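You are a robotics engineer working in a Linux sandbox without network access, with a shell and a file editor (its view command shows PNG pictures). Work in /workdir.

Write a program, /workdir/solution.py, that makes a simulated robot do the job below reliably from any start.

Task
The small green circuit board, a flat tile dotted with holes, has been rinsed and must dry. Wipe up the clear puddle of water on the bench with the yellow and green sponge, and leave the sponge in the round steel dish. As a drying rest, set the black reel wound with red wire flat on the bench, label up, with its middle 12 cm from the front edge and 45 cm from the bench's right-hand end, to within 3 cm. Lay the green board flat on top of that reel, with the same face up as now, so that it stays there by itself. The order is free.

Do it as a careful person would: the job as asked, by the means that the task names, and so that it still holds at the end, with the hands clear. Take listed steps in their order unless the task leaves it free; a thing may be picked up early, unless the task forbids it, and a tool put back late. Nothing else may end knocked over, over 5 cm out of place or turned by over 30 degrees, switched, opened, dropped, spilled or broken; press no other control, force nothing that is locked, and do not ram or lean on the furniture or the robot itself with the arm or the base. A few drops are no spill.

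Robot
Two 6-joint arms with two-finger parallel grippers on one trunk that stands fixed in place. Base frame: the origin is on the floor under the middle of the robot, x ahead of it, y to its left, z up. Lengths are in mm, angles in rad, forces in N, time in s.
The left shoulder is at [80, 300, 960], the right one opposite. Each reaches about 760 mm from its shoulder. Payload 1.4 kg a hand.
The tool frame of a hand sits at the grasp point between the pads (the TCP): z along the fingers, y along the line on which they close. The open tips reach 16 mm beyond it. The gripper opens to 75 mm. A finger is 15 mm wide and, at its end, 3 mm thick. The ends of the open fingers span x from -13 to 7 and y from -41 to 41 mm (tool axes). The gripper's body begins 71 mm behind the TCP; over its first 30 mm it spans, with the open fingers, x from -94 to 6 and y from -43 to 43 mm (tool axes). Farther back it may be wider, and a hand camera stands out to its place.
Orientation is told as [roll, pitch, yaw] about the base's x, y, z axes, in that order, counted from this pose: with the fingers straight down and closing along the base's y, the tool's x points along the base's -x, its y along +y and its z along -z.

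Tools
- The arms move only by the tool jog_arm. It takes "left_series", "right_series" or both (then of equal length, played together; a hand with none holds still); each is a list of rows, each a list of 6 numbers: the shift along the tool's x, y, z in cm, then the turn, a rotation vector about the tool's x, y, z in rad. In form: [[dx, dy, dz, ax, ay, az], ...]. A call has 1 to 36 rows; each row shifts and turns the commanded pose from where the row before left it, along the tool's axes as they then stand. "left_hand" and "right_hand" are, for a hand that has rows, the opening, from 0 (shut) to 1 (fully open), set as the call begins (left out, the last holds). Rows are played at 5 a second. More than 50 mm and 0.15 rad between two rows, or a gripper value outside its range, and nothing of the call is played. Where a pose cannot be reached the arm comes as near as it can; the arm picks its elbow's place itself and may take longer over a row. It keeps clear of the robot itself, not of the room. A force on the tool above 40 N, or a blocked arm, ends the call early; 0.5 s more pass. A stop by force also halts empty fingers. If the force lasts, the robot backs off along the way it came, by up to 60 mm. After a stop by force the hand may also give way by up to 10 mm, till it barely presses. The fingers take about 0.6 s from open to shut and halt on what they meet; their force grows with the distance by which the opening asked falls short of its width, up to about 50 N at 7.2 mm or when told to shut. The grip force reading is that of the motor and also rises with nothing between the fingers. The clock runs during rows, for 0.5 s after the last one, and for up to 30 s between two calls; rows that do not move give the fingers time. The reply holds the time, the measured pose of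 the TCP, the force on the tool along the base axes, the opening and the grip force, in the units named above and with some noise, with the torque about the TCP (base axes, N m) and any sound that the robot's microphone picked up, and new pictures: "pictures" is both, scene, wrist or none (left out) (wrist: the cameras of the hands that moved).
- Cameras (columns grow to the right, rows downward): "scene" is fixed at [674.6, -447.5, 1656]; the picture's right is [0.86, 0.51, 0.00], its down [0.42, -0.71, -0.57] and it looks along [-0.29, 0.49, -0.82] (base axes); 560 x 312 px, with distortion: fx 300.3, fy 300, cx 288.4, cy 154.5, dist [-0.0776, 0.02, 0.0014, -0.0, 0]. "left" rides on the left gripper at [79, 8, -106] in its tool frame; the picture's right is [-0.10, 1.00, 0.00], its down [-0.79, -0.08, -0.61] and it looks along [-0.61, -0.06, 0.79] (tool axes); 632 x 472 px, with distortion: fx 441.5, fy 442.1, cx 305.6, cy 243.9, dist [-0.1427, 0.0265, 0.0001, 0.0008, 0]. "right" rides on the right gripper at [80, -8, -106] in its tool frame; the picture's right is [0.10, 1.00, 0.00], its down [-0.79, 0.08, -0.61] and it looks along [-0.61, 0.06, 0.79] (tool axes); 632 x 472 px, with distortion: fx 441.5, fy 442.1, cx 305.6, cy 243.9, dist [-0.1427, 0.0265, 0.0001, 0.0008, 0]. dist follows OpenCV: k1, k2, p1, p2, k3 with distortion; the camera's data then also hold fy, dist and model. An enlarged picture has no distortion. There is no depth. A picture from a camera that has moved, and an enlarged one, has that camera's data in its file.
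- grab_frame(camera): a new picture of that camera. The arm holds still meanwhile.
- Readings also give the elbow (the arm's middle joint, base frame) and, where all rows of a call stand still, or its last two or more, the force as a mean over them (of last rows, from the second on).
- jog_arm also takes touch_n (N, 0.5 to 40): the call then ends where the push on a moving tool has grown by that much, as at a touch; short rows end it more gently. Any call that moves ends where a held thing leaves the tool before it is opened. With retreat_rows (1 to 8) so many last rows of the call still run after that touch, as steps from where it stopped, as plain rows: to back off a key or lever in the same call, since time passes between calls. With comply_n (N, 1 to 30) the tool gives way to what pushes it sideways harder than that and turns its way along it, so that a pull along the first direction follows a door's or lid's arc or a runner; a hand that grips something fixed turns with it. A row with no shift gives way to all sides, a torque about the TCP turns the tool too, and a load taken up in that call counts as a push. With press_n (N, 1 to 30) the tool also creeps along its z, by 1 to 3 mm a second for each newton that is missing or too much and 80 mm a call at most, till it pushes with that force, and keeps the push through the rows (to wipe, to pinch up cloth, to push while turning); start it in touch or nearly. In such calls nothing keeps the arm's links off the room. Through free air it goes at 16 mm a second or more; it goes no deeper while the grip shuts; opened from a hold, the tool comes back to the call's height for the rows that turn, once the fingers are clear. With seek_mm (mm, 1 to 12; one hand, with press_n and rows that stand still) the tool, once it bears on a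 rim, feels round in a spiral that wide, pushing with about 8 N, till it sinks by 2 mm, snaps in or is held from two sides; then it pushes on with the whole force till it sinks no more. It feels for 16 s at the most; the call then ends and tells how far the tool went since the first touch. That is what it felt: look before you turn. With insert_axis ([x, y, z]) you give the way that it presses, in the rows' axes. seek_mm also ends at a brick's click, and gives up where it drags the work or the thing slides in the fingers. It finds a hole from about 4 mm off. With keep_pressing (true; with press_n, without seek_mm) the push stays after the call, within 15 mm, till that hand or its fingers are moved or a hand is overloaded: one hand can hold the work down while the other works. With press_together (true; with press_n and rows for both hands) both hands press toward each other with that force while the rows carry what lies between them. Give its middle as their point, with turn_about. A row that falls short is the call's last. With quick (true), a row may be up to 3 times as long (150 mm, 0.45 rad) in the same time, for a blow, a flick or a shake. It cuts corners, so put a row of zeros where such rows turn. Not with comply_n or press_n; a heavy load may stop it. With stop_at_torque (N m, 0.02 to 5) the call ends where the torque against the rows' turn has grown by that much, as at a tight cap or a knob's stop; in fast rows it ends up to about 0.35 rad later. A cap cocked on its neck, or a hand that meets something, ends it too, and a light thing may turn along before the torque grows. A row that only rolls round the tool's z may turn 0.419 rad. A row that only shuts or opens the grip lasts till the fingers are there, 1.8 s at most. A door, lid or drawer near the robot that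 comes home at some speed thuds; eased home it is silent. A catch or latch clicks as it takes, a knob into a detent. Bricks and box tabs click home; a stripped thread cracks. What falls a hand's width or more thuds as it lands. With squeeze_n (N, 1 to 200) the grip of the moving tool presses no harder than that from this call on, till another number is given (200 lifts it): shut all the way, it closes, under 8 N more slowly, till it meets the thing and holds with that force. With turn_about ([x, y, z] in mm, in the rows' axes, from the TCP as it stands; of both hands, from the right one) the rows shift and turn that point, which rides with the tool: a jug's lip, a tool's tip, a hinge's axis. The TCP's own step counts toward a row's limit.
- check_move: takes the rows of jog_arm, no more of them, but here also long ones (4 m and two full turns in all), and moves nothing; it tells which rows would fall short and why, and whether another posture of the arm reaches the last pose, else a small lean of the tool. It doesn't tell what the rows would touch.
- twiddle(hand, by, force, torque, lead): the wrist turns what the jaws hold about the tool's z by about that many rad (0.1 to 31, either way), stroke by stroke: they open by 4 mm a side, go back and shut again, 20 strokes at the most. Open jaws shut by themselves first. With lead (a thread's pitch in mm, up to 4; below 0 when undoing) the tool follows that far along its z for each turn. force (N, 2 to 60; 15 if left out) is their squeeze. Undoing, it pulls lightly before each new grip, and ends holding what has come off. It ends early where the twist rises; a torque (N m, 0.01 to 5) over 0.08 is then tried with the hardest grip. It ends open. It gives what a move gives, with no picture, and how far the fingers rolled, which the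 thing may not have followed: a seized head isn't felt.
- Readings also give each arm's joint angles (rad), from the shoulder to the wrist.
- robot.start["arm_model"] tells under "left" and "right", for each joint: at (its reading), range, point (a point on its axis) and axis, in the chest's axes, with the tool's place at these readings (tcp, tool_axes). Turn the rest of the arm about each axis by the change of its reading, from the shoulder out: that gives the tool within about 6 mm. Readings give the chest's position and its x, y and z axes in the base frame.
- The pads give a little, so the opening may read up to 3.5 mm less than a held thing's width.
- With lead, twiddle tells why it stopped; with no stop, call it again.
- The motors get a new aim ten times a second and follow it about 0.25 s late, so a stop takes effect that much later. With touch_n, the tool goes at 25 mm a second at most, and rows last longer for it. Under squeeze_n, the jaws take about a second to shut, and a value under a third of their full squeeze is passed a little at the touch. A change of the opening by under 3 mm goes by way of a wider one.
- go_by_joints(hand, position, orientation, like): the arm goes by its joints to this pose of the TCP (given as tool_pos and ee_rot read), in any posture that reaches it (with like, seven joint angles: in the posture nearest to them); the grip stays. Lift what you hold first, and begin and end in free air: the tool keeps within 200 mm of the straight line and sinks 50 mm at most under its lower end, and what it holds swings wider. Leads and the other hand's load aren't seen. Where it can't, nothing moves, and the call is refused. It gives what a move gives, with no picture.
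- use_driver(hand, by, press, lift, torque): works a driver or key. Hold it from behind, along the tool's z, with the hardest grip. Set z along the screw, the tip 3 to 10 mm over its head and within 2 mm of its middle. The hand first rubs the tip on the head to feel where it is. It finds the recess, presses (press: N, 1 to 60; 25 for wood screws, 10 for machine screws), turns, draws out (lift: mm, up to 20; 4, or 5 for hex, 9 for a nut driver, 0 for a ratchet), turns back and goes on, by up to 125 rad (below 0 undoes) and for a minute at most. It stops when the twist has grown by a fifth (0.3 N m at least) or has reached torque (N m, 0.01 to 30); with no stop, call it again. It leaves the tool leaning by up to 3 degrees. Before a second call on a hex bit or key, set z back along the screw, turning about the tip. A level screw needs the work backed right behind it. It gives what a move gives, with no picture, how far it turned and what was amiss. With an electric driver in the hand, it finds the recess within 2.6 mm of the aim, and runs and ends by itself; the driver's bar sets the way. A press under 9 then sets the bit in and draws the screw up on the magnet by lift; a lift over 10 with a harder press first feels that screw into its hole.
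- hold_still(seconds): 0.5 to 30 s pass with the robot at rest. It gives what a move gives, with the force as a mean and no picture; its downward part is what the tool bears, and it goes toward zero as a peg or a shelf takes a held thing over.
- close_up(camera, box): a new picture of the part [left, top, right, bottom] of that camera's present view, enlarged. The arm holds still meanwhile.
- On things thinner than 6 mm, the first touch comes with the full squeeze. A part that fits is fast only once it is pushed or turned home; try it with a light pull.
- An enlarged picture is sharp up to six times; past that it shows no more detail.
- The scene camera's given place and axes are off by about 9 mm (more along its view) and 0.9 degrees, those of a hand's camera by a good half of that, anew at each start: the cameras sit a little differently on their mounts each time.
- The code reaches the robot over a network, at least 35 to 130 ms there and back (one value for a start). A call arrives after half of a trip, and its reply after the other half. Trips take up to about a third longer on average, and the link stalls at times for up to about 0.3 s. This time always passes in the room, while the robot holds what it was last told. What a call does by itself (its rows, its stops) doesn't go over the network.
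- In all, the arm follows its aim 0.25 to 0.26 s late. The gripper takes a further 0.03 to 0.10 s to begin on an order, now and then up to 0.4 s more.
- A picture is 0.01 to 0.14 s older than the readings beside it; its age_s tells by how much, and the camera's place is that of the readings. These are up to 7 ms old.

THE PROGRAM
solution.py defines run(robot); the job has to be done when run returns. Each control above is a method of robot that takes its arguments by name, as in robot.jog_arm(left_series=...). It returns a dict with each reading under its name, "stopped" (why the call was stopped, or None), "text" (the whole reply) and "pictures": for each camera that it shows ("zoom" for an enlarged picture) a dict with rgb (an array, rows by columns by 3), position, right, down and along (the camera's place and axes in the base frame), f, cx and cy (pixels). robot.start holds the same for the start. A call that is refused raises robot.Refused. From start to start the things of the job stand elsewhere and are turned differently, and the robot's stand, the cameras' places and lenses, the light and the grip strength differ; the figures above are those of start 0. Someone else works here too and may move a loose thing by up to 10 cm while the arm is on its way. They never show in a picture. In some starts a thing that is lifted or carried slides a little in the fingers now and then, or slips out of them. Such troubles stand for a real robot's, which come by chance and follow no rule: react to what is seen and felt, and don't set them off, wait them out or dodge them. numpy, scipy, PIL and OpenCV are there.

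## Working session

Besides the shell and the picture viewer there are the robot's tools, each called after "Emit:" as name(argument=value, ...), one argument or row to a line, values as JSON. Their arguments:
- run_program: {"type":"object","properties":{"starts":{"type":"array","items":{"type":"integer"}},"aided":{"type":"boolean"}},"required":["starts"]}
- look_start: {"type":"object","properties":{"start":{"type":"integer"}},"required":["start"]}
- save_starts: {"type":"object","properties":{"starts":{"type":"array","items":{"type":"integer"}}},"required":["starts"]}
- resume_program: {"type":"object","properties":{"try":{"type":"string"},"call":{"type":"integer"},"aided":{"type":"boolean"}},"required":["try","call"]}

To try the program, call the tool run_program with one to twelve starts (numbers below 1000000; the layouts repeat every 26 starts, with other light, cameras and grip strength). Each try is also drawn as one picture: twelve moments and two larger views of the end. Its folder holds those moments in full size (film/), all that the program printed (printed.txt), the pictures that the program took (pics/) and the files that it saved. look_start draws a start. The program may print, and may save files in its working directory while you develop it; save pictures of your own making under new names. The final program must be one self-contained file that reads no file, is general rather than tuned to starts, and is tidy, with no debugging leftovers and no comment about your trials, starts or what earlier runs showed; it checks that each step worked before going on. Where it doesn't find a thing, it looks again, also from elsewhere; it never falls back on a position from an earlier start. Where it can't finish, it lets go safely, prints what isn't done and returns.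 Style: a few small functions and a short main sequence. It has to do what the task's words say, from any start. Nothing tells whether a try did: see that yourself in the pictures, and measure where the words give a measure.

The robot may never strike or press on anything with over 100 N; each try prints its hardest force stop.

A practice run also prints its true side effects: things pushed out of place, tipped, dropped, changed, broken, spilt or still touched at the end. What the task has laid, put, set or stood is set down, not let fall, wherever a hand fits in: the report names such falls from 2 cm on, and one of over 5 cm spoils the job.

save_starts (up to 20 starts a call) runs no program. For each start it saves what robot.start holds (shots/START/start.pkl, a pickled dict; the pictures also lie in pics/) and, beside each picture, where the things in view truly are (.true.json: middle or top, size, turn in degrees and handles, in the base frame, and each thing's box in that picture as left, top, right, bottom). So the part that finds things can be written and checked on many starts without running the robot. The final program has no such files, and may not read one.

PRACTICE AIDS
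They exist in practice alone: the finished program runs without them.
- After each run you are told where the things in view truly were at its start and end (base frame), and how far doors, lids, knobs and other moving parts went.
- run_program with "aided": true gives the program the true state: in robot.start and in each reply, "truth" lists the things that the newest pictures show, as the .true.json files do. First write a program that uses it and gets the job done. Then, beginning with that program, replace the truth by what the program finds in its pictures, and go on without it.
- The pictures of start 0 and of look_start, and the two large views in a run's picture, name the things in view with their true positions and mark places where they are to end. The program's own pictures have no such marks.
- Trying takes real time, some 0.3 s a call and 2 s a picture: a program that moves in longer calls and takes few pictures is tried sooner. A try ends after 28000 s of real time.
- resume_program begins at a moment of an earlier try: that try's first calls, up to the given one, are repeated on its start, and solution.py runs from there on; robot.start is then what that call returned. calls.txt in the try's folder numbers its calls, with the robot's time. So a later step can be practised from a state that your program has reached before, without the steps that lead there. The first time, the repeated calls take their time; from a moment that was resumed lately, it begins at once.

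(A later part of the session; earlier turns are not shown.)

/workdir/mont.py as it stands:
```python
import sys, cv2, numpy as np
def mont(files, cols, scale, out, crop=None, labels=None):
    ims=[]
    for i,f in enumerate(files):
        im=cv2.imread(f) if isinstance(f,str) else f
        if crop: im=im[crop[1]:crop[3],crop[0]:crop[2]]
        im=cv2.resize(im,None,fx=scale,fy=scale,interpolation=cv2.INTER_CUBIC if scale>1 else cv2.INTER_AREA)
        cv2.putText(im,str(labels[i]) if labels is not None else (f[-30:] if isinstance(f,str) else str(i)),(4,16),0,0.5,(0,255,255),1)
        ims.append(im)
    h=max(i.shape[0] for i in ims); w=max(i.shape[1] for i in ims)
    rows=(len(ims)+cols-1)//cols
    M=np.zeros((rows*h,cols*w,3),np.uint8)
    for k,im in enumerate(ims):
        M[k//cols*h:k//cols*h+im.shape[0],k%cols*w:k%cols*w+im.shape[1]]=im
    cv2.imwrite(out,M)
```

View /workdir/v/a.png

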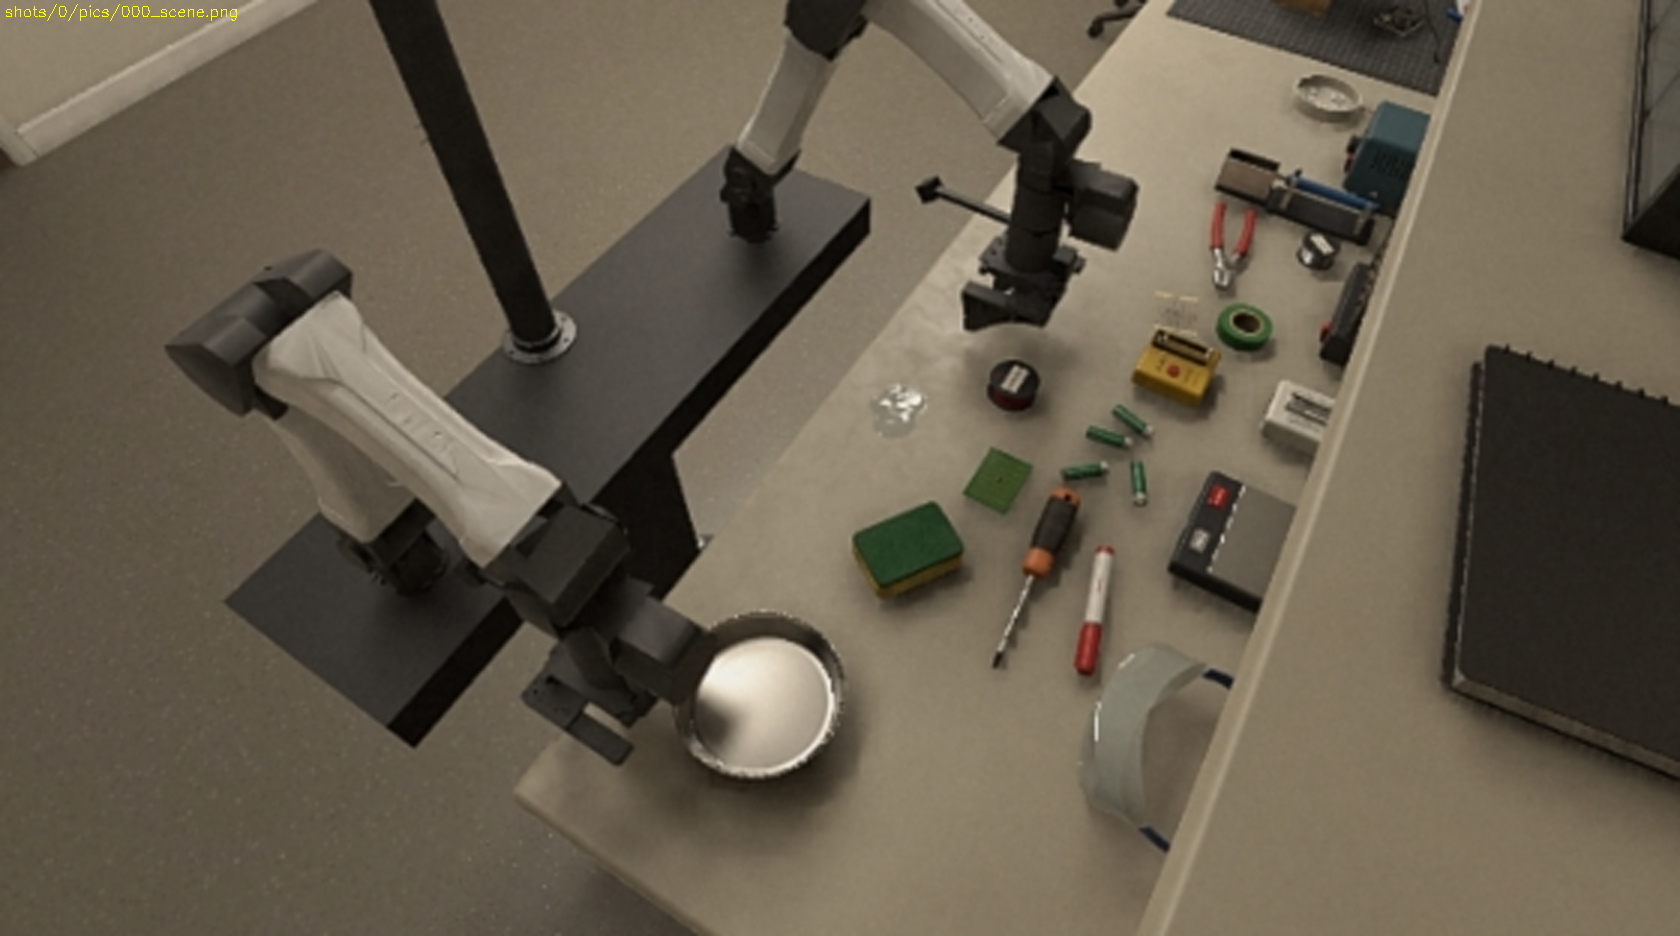

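View /workdir/v/b.png

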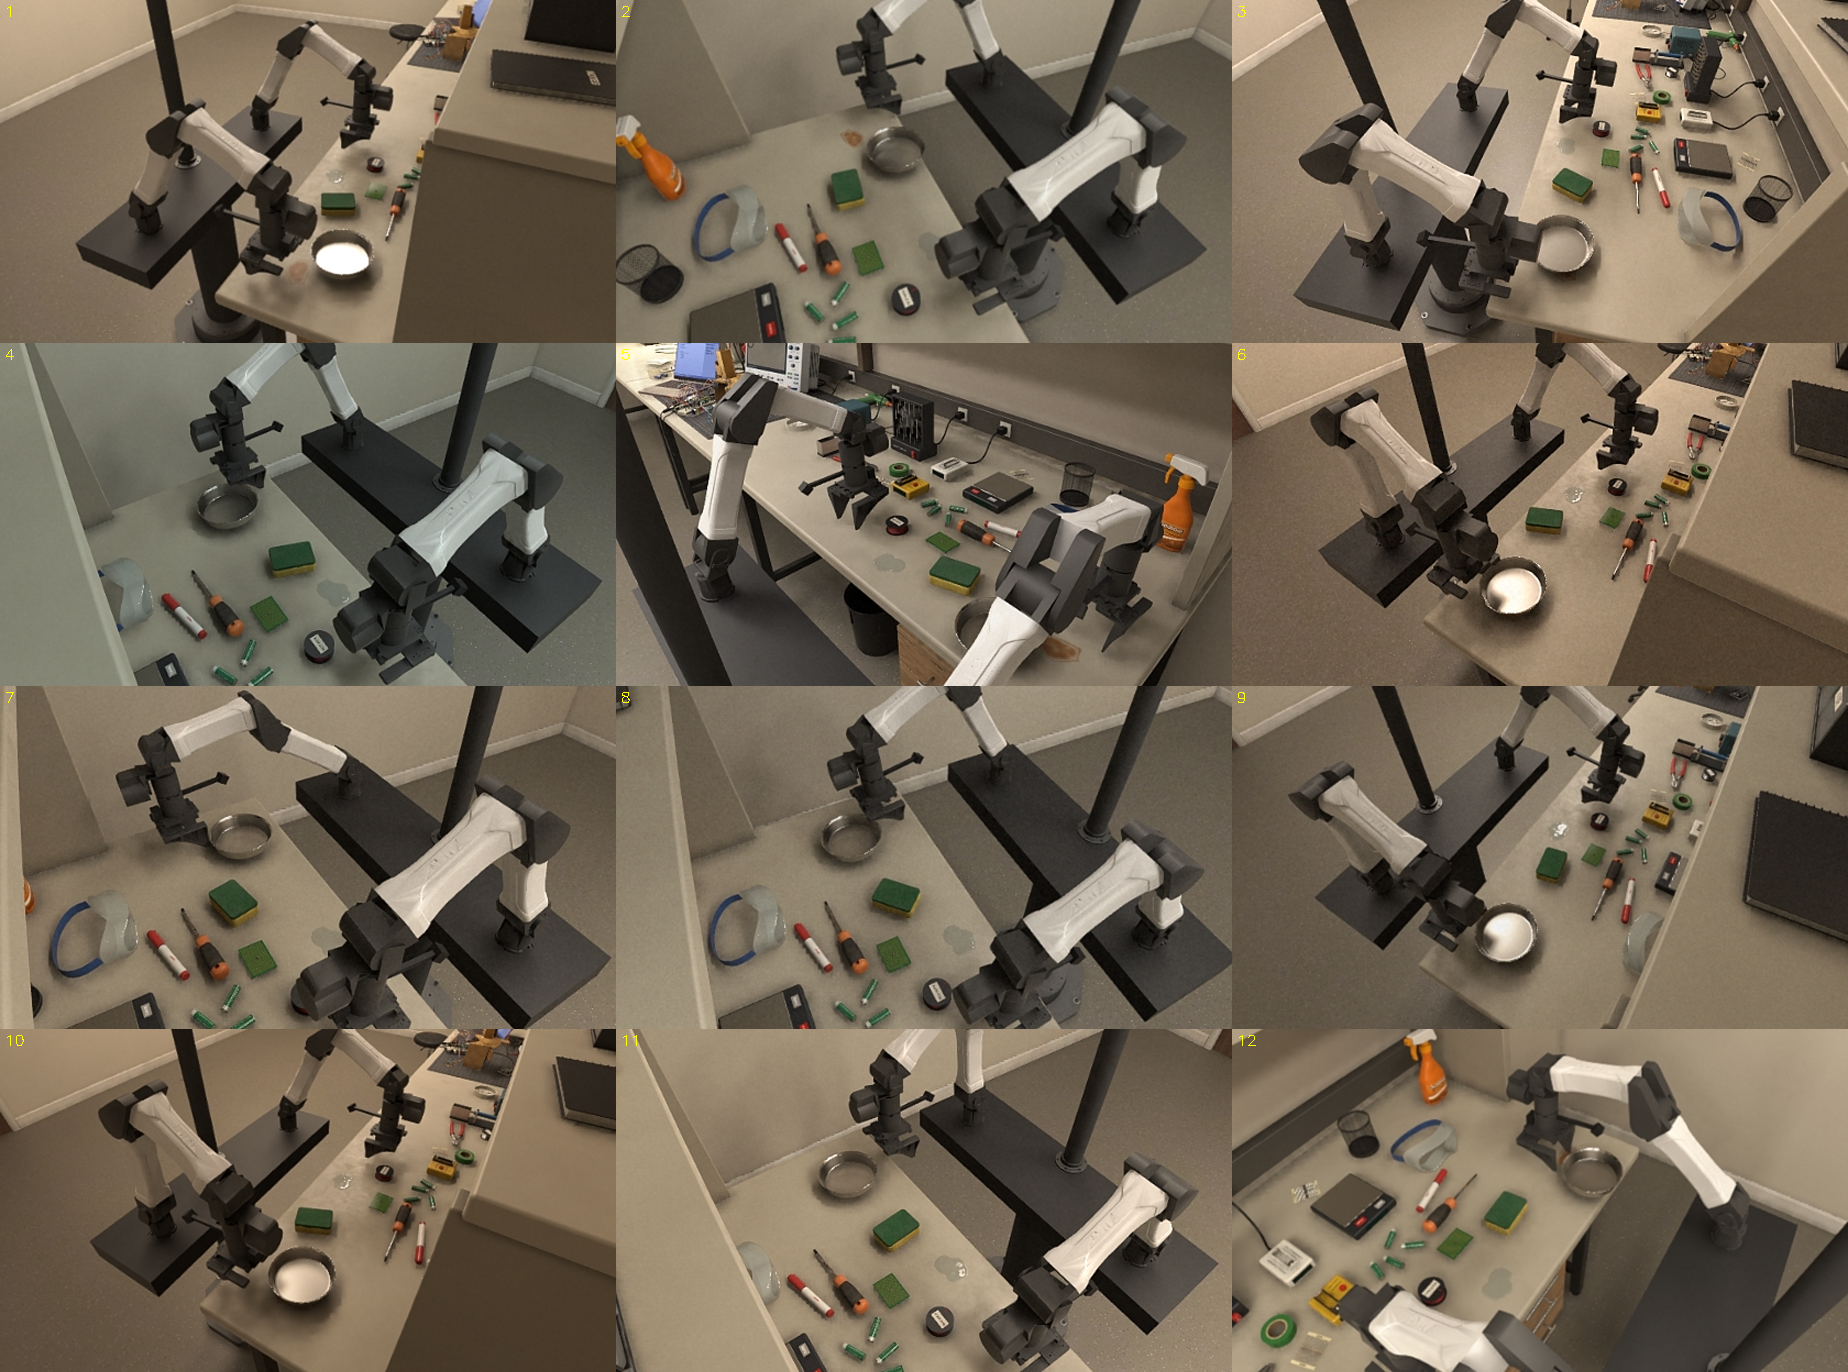

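View /workdir/v/c.png

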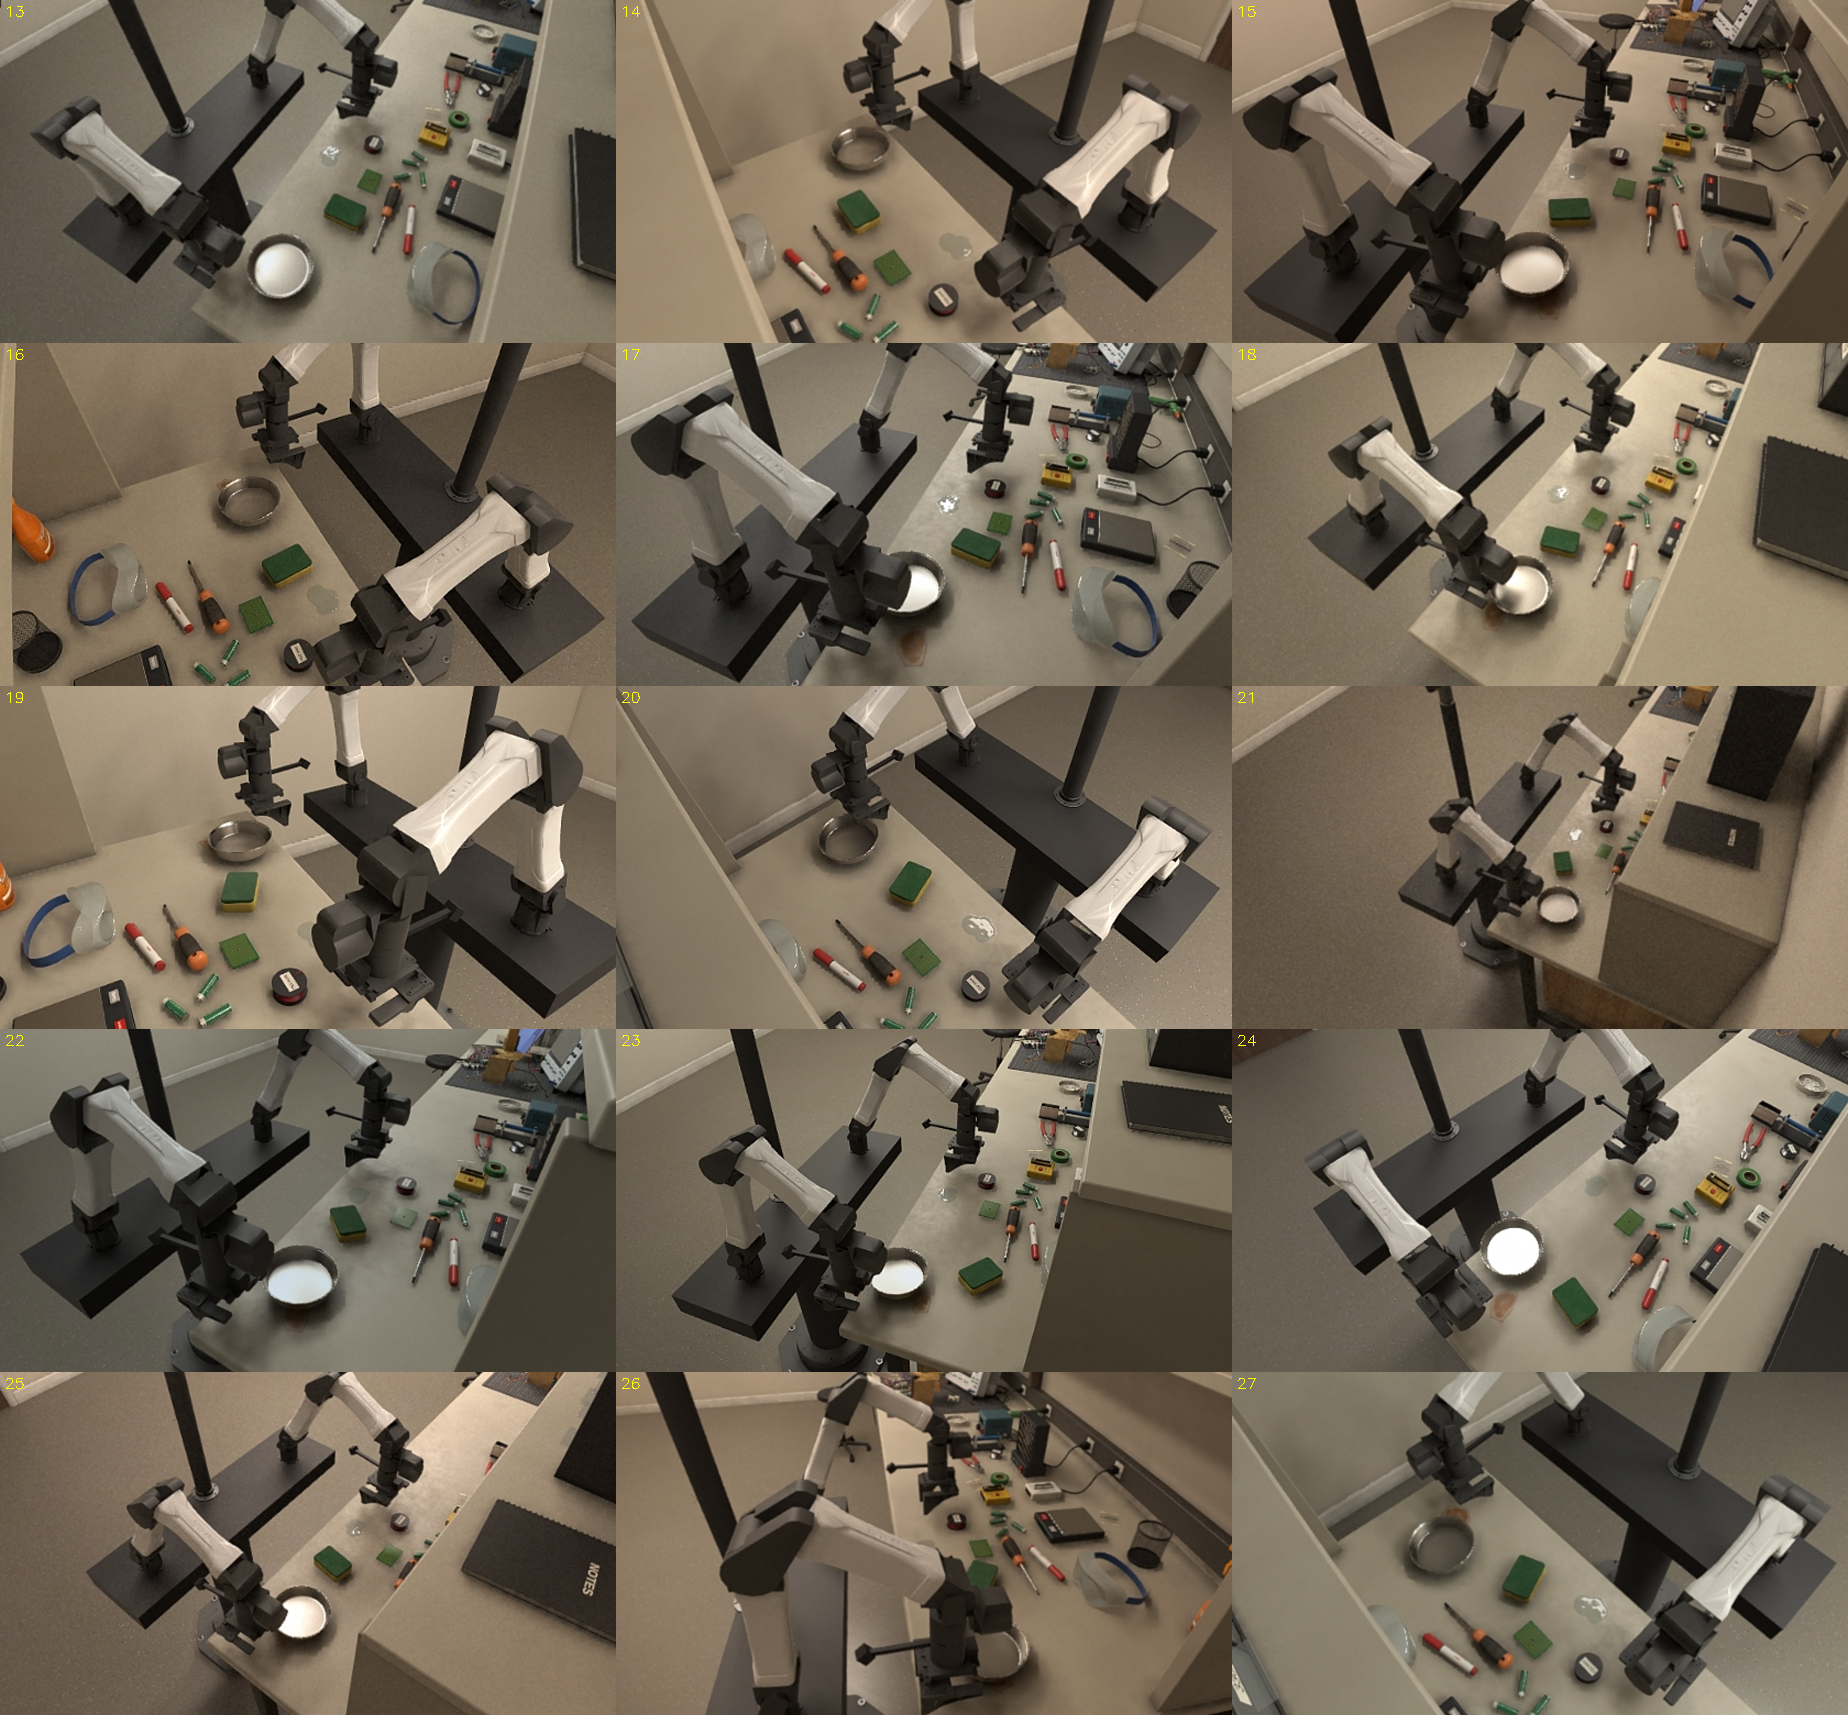

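```bash
cd /workdir; cat > kin.py <<'E'
import numpy as np, pickle
from scipy.spatial.transform import Rotation as Rot
R0=np.diag([-1.,1,-1])
def rv(v): return Rot.from_rotvec(v).as_matrix()
def rpy(a): return Rot.from_euler('xyz',a).as_matrix()@R0
class Kin:
    def __init__(s,start,side):
        m=start['arm_model'][side]
        s.at=np.array(m['at']); s.rng=np.array(m['range']); s.pt=np.array(m['point'])+np.array(start['chest position']); s.ax=np.array(m['axis'])
        n=np.linalg.norm(s.ax,axis=1); s.ax=s.ax/np.where(n>0,n,1)[:,None]
        s.tcp=np.array(m['tcp'])+np.array(start['chest position']); s.R=Rot.from_matrix(np.array(m['tool_axes']).T).as_matrix()
    def fk(s,q,full=False):
        R=np.eye(3); t=np.zeros(3); P=[];A=[]
        for i in range(7):
            P.append(R@s.pt[i]+t); A.append(R@s.ax[i])
            r=rv(s.ax[i]*(q[i]-s.at[i]))
            t=t+R@(s.pt[i]-r@s.pt[i]); R=R@r
        p=R@s.tcp+t
        if full: return p,R@s.R,np.array(P),np.array(A)
        return p,R@s.R
    def ik(s,p,R,q0=None,margin=0.03):
        q=(s.at if q0 is None else np.array(q0)).copy()
        lo=s.rng[:,0]+margin; hi=s.rng[:,1]-margin; lo[2]=hi[2]=0
        for it in range(60):
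            pc,Rc,P,A=s.fk(q,True)
            e=np.r_[p-pc,200*Rot.from_matrix(R@Rc.T).as_rotvec()]
            if np.linalg.norm(e)<0.05: break
            J=np.vstack([np.cross(A,pc-P).T,200*A.T])
            dq=J.T@np.linalg.solve(J@J.T+100*np.eye(6),e)
            dq*=min(1,0.4/np.abs(dq).max())
            q=np.clip(q+dq,lo,hi)
        return q,np.linalg.norm(e)
E
python3 - <<'E'
from kin import *
d=pickle.load(open('shots/0/start.pkl','rb'))
K=Kin(d,'left')
print(np.round(K.R,4)); print(np.round(rpy(d['left_ee_rot']),4))
KR=Kin(d,'right');print(np.round(KR.R,4)); print(np.round(rpy(d['right_ee_rot']),4))
def pose(yaw,pitch): return rv([0,0,np.radians(yaw)])@rv([0,-np.radians(pitch),0])@R0
for P in [(520,90),(570,40),(570,90),(570,140),(620,140),(420,30),(470,-20),(470,30),(470,80),(520,80),(580,260),(530,160)]:
  for z in (875,):
    o=[]
    for yaw in (-135,-120,-90,-60,-30,0,30,60,90):
        ok=[p for p in range(-40,61,5) if K.ik(np.array([*P,z]),pose(yaw,p))[1]<0.5]
        o.append(f"{yaw}:{(min(ok),max(ok)) if ok else '-'}")
    print(P,z,' '.join(o))
E
```

```text
[[-1.      0.0022  0.0031]
 [ 0.0022  1.     -0.0058]
 [-0.0031 -0.0058 -1.    ]]
[[-1.     0.002  0.003]
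 [ 0.002  1.    -0.005]
 [-0.003 -0.005 -1.   ]]
[[-0.9999 -0.0101  0.0057]
 [-0.01    0.9999  0.0057]
 [-0.0057  0.0057 -1.    ]]
[[-0.9999 -0.01    0.0049]
 [-0.01    0.9999  0.005 ]
 [-0.005   0.005  -1.    ]]
(520, 90) 875 -135:(-40, 5) -120:(-40, 5) -90:(10, 60) -60:(10, 60) -30:(10, 60) 0:(10, 60) 30:(10, 60) 60:(10, 40) 90:(-40, 5)
(570, 40) 875 -135:- -120:- -90:(45, 60) -60:(30, 60) -30:(25, 60) 0:(30, 60) 30:(40, 60) 60:- 90:(-40, -25)
(570, 90) 875 -135:(-40, -20) -120:- -90:(40, 60) -60:(25, 60) -30:(20, 60) 0:(25, 60) 30:(30, 60) 60:- 90:(-40, -20)
(570, 140) 875 -135:(-40, -5) -120:(-40, -30) -90:(30, 60) -60:(20, 60) -30:(20, 60) 0:(20, 60) 30:(20, 60) 60:(50, 60) 90:(-40, -15)
(620, 140) 875 -135:(-40, -30) -120:- -90:- -60:(35, 60) -30:(30, 60) 0:(30, 60) 30:(35, 60) 60:- 90:-
(420, 30) 875 -135:(-40, 35) -120:(-35, 60) -90:(-5, 60) -60:(0, 60) -30:(0, 60) 0:(-5, 60) 30:(-15, 60) 60:(-40, 40) 90:(-40, -25)
(470, -20) 875 -135:- -120:- -90:(15, 60) -60:(15, 60) -30:(15, 60) 0:(15, 60) 30:(20, 60) 60:(-30, -20) 90:-
(470, 30) 875 -135:(-40, 15) -120:(-15, 45) -90:(5, 60) -60:(10, 60) -30:(10, 60) 0:(5, 60) 30:(5, 60) 60:(-40, 25) 90:(-40, -10)
(470, 80) 875 -135:(-40, 25) -120:(-40, 45) -90:(-5, 60) -60:(0, 60) -30:(5, 60) 0:(0, 60) 30:(-5, 60) 60:(-40, 50) 90:(-40, 5)
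(520, 80) 875 -135:(-40, 5) -120:(-25, -5) -90:(15, 60) -60:(10, 60) -30:(10, 60) 0:(10, 60) 30:(10, 60) 60:- 90:(-40, 5)
(580, 260) 875 -135:- -120:(-40, 0) -90:- -60:(15, 60) -30:(15, 60) 0:(15, 60) 30:(15, 60) 60:(20, 60) 90:-
(530, 160) 875 -135:(-40, 5) -120:(-40, 15) -90:(0, 60) -60:(5, 60) -30:(10, 60) 0:(10, 60) 30:(5, 60) 60:(0, 60) 90:(-40, 15)
```

```bash
cd /workdir; cat > solution.py <<'E'
import numpy as np, pickle, cv2
from scipy.spatial.transform import Rotation as Rot
R0=np.diag([-1.,1,-1])
def rv(v): return Rot.from_rotvec(v).as_matrix()
def rpy(a): return Rot.from_euler('xyz',a).as_matrix()@R0
def pose(yaw,pitch,roll=0): return rv([0,0,np.radians(yaw)])@rv([0,-np.radians(pitch),0])@rv([np.radians(roll),0,0])@R0
LOG=[]
def rows(p0,R0_,p1,R1,step=35,astep=0.12):
    w=Rot.from_matrix(R0_.T@R1).as_rotvec()
    n=max(1,int(np.ceil(max(np.linalg.norm(p1-p0)/step,np.linalg.norm(w)/astep))))
    out=[];R=R0_
    for i in range(n):
        out.append([*(R.T@(p1-p0)/n/10),*(w/n)]); R=R@rv(w/n)
    return [[float(v) for v in r] for r in out]
def run(robot):
    s=robot.start
    print([a for a in dir(robot) if not a.startswith('_')])
    LOG.append(('start',s))
    T={t['name']:t for t in s['truth']['things']} if isinstance(s['truth'],dict) and 'things' in s['truth'] else None
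    print(type(s['truth']), str(s['truth'])[:600])
    for box in [(310,140,355,180),(318,110,358,145),(275,160,330,205),(275,115,325,155)]:
        r=robot.close_up(camera='scene',box=list(box)); LOG.append(('cu',r))
    print(r['text'])
    cmd={h:(np.array(s[h+'_tool_pos']),rpy(s[h+'_ee_rot'])) for h in ('left','right')}
    def go(h,p,R,**k):
        p=np.array(p,float)
        r=robot.jog_arm(**{h+'_series':rows(*cmd[h],p,R)+[[0]*6]*2},**k); cmd[h]=(p,R)
        e=np.array(r[h+'_tool_pos'])-p
        print(h,p,'err',e.round(1),np.degrees(Rot.from_matrix(rpy(r[h+'_ee_rot'])@R.T).as_rotvec()).round(1),r[h+'_force'],r['stopped'],r['clock'],r[h+'_joint angles'])
        LOG.append((h,r,p,R)); return r
    r=go('left',[400,300,1000],pose(0,0),pictures='both'); print(r['text'])
    go('right',[307,-300,1000],pose(0,0),pictures='both')
    go('right',[300,-200,1050],pose(0,-20),pictures='wrist')
    go('left',[330,150,1050],pose(0,-20),pictures='wrist')
    go('left',[400,110,1000],pose(0,-20),pictures='wrist')
    go('left',[460,90,940],pose(0,0),pictures='wrist')
    go('left',[480,90,900],pose(0,25),pictures='wrist')
    go('left',[500,90,880],pose(0,25),pictures='wrist')
    r=robot.close_up(camera='left',box=[150,100,480,350]); LOG.append(('cu',r))
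    go('left',[480,90,950],pose(0,25))
    r=robot.jog_arm(left_series=[[0]*6]*2); print(r['left_tool_pos'])
    r=robot.jog_arm(left_series=[[0]*6]*2); print(r['left_tool_pos'])
    r=robot.jog_arm(left_series=[[0]*6]*2); print(r['left_tool_pos'])
    pickle.dump(LOG,open('log.pkl','wb'))
E
```

```text
(no output)
```

Emit:
run_program(
  starts=[0],
  aided=true,
)

```text
start 0: the program ran to its end; ended at 16 s after 17 calls; force stops 0; side effects: sponge was laid on the spill, not wiped over it; picture: runs/003_start0/film.png
truly, at the start (base frame, mm): sponge middle [482.0, -38.0, 876.0]; steel parts dish middle [446.0, -239.0, 881.0], turned 70.0 degrees; red wire reel middle [480.0, 210.0, 875.0], turned -90.0 degrees; green practice board middle [520.0, 90.0, 864.0], turned -90.0 degrees; rechargeable aa cell middle [600.0, 200.0, 867.0], turned 8.0 degrees; rechargeable aa cell middle [615.0, 235.0, 867.0], turned -18.0 degrees; cell tester middle [630.0, 330.0, 880.0], turned -90.0 degrees; 680 ohm resistor strip middle [600.0, 430.0, 861.0], turned -73.0 degrees; rechargeable aa cell middle [595.0, 145.0, 867.0], turned 40.0 degrees; rechargeable aa cell middle [650.0, 160.0, 867.0], turned -65.0 degrees; insulating tape middle [680.0, 440.0, 869.0], turned -90.0 degrees; cross screwdriver middle [600.0, 0.0, 875.0], turned -85.0 degrees; scale power button middle [727.0, 170.0, 888.0], slid to -0.0 (shut 0.0, open 2.0); pliers middle [613.0, 578.0, 868.0], turned -80.0 degrees; scale tare button middle [727.0, 110.0, 888.0], slid to -0.0 (shut 0.0, open 2.0); cell charger middle [790.0, 330.0, 881.0], turned -90.0 degrees
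truly, at the end (base frame, mm): sponge middle [482.0, -38.0, 876.0]; steel parts dish middle [446.0, -239.0, 881.0], turned 70.0 degrees; red wire reel middle [539.0, 194.0, 875.0], turned -88.0 degrees; green practice board middle [520.0, 90.0, 864.0], turned -90.0 degrees; tester spring contact middle [605.0, 345.0, 894.0], slid to -0.0 (shut 0.0, open 5.0); rechargeable aa cell middle [615.0, 235.0, 867.0], turned -18.0 degrees; rechargeable aa cell middle [600.0, 200.0, 867.0], turned 8.0 degrees; cell test button middle [630.0, 308.0, 891.0], slid to -0.0 (shut 0.0, open 2.0); cell tester middle [630.0, 330.0, 880.0], turned -90.0 degrees; rechargeable aa cell middle [595.0, 145.0, 867.0], turned 40.0 degrees; rechargeable aa cell middle [650.0, 160.0, 867.0], turned -65.0 degrees; 680 ohm resistor strip middle [600.0, 430.0, 861.0], turned -73.0 degrees; scale power button middle [727.0, 170.0, 888.0], slid to -0.0 (shut 0.0, open 2.0); insulating tape middle [680.0, 440.0, 869.0], turned -90.0 degrees; scale tare button middle [727.0, 110.0, 888.0], slid to -0.0 (shut 0.0, open 2.0); cross screwdriver middle [600.0, 0.0, 875.0], turned -85.0 degrees
truly, parts that move: scale power button slides from 0 (shut) to 2 (open) mm: -0 at the start, -0 to -0 on the way, -0 at the end; scale tare button slides from 0 (shut) to 2 (open) mm: -0 at the start, -0 to -0 on the way, -0 at the end; tester spring contact slides from 0 (shut) to 5 (open) mm: -0 at the start, -0 to -0 on the way, -0 at the end; cell test button slides from 0 (shut) to 2 (open) mm: -0 at the start, -0 to -0 on the way, -0 at the end
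860.0, 902.0]}, {'name': 'red wire reel', 'centre': [480.0, 210.0, 875.0], 'size': [56.0, 56.0, 29.0], 'yaw': -90.0, 'tilt': 0, 'foot_top_z': [860.0, 889.0]}, {'name': 'green practice board', 'centre': [520.0, 90.0, 864.0], 'size': [70.0, 50.0, 9.0], 'yaw': -90.0, 'tilt': 0, 'foot_top_z': [860
7.76 times; it has an f, cx and cy of its own
left [ 400.  300. 1000.] err [-2.   0.2 -1.1] [-0.3  0.  -0.1] [-3.2, 0.8, -2.1] None 2.2 [-0.002, 0.443, 0.0, 1.206, 1.492, 1.566, -0.003]
clock: 2.2
left_tool_pos: [398.0, 300.2, 998.9]
left_ee_rot: [-0.005, 0.0, -0.002]
left_force: [-3.2, 0.8, -2.1]
left_mean force: [-4.09, 0.1, -2.35]
left_torque: [-0.03, -0.01, -0.02]
left_gripper_width: 75.1
left_grip_force: 0.1
left_joint angles: [-0.002, 0.443, 0.0, 1.206, 1.492, 1.566, -0.003]
left_elbow: [193.1, 299.9, 1199.1]
right_tool_pos: [306.8, -298.1, 884.5]
right_ee_rot: [0.005, -0.005, 0.01]
right_force: [0.0, -0.5, 0.3]
right_mean force: [-0.2, 0.07, 0.08]
right_torque: [-0.01, 0.01, 0.01]
right_gripper_width: 75.1
right_grip_force: 0.1
right_joint angles: [0.005, 0.138, 0.0, 2.065, 0.932, 1.566, -0.005]
right_elbow: [116.0, -300.1, 1221.0]
left joints allow a turn about the tool's z of: [2.094, -2.094]
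chest position: [0.1, -0.1, 960.1]
chest axes: [[1.0, 0.0, 0.0], [0.0, 1.0, 0.0], [0.0, 0.0, 1.0]]
right [ 307. -300. 1000.] err [ 0.3  1.8 -2.6] [0.3 0.5 0.2] [2.9, 0.2, -0.2] None 4.0 [0.003, 0.082, 0.0, 1.672, 1.396, 1.566, 0.0]
right [ 300. -200. 1050.] err [  3.3 -73.2 -37.8] [  0.2 -14.7   0.4] [-3.5, -1.1, -2.4] None 5.1 [0.089, 0.15, 0.0, 1.557, 1.527, 1.562, 0.082]
left [ 330.  150. 1050.] err [ 62.5 138.3 -47.1] [ -0.3 -18.8  -0.2] [-6.4, 0.5, -2.7] None 5.9 [0.03, 0.443, 0.0, 1.194, 1.527, 1.566, 0.026]
left [ 400.  110. 1000.] err [  9.1 168.   -2.6] [ -0.3 -19.2  -0.1] [2.6, -0.4, 1.0] None 6.8 [0.054, 0.511, 0.0, 1.114, 1.531, 1.564, 0.052]
left [460.  90. 940.] err [ 25.5 169.7  15.1] [ -0.2 -18.1   0.1] [4.8, -0.7, 1.0] None 8.4 [0.096, 0.483, 0.0, 1.312, 1.031, 1.597, 0.093]
left [480.  90. 900.] err [ 38.9 169.6  21.7] [ -0.3 -18.1   0.1] [3.9, -0.6, 0.5] None 10.2 [0.105, 0.276, 0.0, 1.887, 0.229, 1.639, 0.08]
left [500.  90. 880.] err [ 41.3 168.7  34.8] [ -0.2 -18.7   0.1] [-2.1, 0.2, 0.3] None 11.4 [0.103, 0.361, 0.0, 1.806, 0.215, 1.641, 0.077]
left [480.  90. 950.] err [ 26.6 170.8  22.7] [ -0.2 -19.3   0.1] [2.7, -0.2, 0.4] None 13.1 [0.106, 0.169, 0.0, 1.82, 0.382, 1.641, 0.079]
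[506.6, 260.8, 972.6]
[506.5, 260.8, 972.6]
[506.5, 260.7, 972.6]
```

```bash
cd /workdir; ls -R runs/003_start0 | head -60; cat runs/003_start0/calls.txt | cut -c1-300; python3 - <<'E'
import pickle,glob
L=pickle.load(open(glob.glob('runs/003_start0/**/log.pkl',recursive=True)[0],'rb'))
print(L[7][1]['text'])
print(L[7][1].keys())
print(L[1][1]['text'])
print({k:v for k,v in L[1][1]['pictures']['zoom'].items() if k!='rgb'},L[1][1]['pictures']['zoom']['rgb'].shape)
print(L[0][1]['truth'].keys() if isinstance(L[0][1]['truth'],dict) else L[0][1]['truth'][:2])
E
head -c 600 runs/003_start0/printed.txt
```

```text
runs/003_start0:
calls.txt
film
film.png
log.pkl
pics
printed.txt
solution.py

runs/003_start0/film:
00_0s.png
01_0s.png
02_2s.png
03_2s.png
04_4s.png
05_4s.png
06_10s.png
07_10s.png
08_16s.png
09_16s.png
10_16s.png
11_16s.png

runs/003_start0/pics:
000_left.json
000_left.png
000_right.json
000_right.png
000_scene.json
000_scene.png
001_zoom.json
001_zoom.png
002_zoom.json
002_zoom.png
003_zoom.json
003_zoom.png
004_zoom.json
004_zoom.png
005_left.json
005_left.png
005_scene.json
005_scene.png
006_right.json
006_right.png
006_scene.json
006_scene.png
007_right.json
007_right.png
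008_left.json
008_left.png
009_left.json
009_left.png
010_left.json
010_left.png
011_left.json
011_left.png
013_left.json
013_left.png
014_zoom.json
014_zoom.png
1 0.2 s close_up
2 0.2 s close_up
3 0.3 s close_up
4 0.4 s close_up
5 2.2 s jog_arm
6 4.0 s jog_arm
7 5.1 s jog_arm
8 5.9 s jog_arm
9 6.8 s jog_arm
10 8.4 s jog_arm
11 10.2 s jog_arm
12 11.4 s jog_arm
13 11.5 s close_up
14 13.1 s jog_arm
15 14.1 s jog_arm
16 15.1 s jog_arm
17 16.0 s jog_arm
clock: 5.1
left_tool_pos: [398.1, 300.3, 999.0]
left_ee_rot: [-0.005, 0.0, -0.002]
left_force: [-2.7, -0.1, -2.0]
left_torque: [0.0, -0.05, 0.01]
left_gripper_width: 75.1
left_grip_force: 0.1
left_joint angles: [-0.003, 0.443, 0.0, 1.206, 1.492, 1.566, -0.003]
left_elbow: [193.1, 299.9, 1199.1]
right_tool_pos: [303.3, -273.2, 1012.2]
right_ee_rot: [0.002, 0.092, 0.007]
right_force: [-3.5, -1.1, -2.4]
right_torque: [-0.01, -0.04, 0.06]
right_gripper_width: 75.1
right_grip_force: 0.1
right_joint angles: [0.089, 0.15, 0.0, 1.557, 1.527, 1.562, 0.082]
right_elbow: [118.8, -295.1, 1221.0]
right hand out of reach, approached as far as the arm can: row 2 (row 2: joint 4 at its end (1 is at the shoulder); short by 23.0 mm and 0.087 rad)
right joints allow a turn about the tool's z of: [1.745, -1.92]
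chest position: [0.1, -0.1, 960.1]
chest axes: [[1.0, 0.0, 0.0], [0.0, 1.0, 0.0], [0.0, 0.0, 1.0]]
dict_keys(['stopped', 'text', 'clock', 'left_tool_pos', 'left_ee_rot', 'left_force', 'left_torque', 'left_gripper_width', 'left_grip_force', 'left_joint angles', 'left_elbow', 'right_tool_pos', 'right_ee_rot', 'right_force', 'right_torque', 'right_gripper_width', 'right_grip_force', 'right_joint angles', 'right_elbow', 'right hand out of reach, approached as far as the arm can', "right joints allow a turn about the tool's z of", 'chest position', 'chest axes', 'truth', 'pictures'])
7.76 times; it has an f, cx and cy of its own
{'position': array([ 674.6, -447.5, 1656. ]), 'right': array([0.8613, 0.5082, 0.    ]), 'down': array([ 0.4186, -0.7095, -0.567 ]), 'along': array([-0.2881,  0.4883, -0.8237]), 'f': 2331.0, 'cx': -63.3, 'cy': 113.0, 'age_s': 0.028} (312, 560, 3)
[{'name': 'sponge', 'centre': [482.0, -38.0, 876.0], 'corners': [[532.0, -17.0, 863.0], [482.0, 16.0, 863.0], [432.0, -59.0, 889.0], [482.0, -92.0, 863.0]], 'top_z': 892.0}, {'name': 'steel parts dish', 'centre': [446.0, -239.0, 881.0], 'size': [150.0, 146.0, 42.0], 'yaw': 70.0, 'tilt': 0, 'foot_top_z': [860.0, 902.0]}]
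['Refused', 'start']
<class 'list'> [{'name': 'sponge', 'centre': [482.0, -38.0, 876.0], 'corners': [[532.0, -17.0, 863.0], [482.0, 16.0, 863.0], [432.0, -59.0, 889.0], [482.0, -92.0, 863.0]], 'top_z': 892.0}, {'name': 'steel parts dish', 'centre': [446.0, -239.0, 881.0], 'size': [150.0, 146.0, 42.0], 'yaw': 70.0, 'tilt': 0, 'foot_top_z': [860.0, 902.0]}, {'name': 'red wire reel', 'centre': [480.0, 210.0, 875.0], 'size': [56.0, 56.0, 29.0], 'yaw': -90.0, 'tilt': 0, 'foot_top_z': [860.0, 889.0]}, {'name': 'green practice board', 'centre': [520.0, 90.0, 864.0], 'size': [70.0, 50.0, 9.0], 'yaw': 
```

```bash
cd /workdir; python3 -c "
from mont import *
P='runs/003_start0/pics/'
mont([P+f for f in ['001_zoom.png','002_zoom.png','003_zoom.png','004_zoom.png']],2,1.3,'v/a.png')
mont([P+f for f in ['005_left.png','006_right.png','009_left.png','010_left.png','011_left.png','013_left.png']],3,1,'v/b.png')
"
```

```text
(no output)
```

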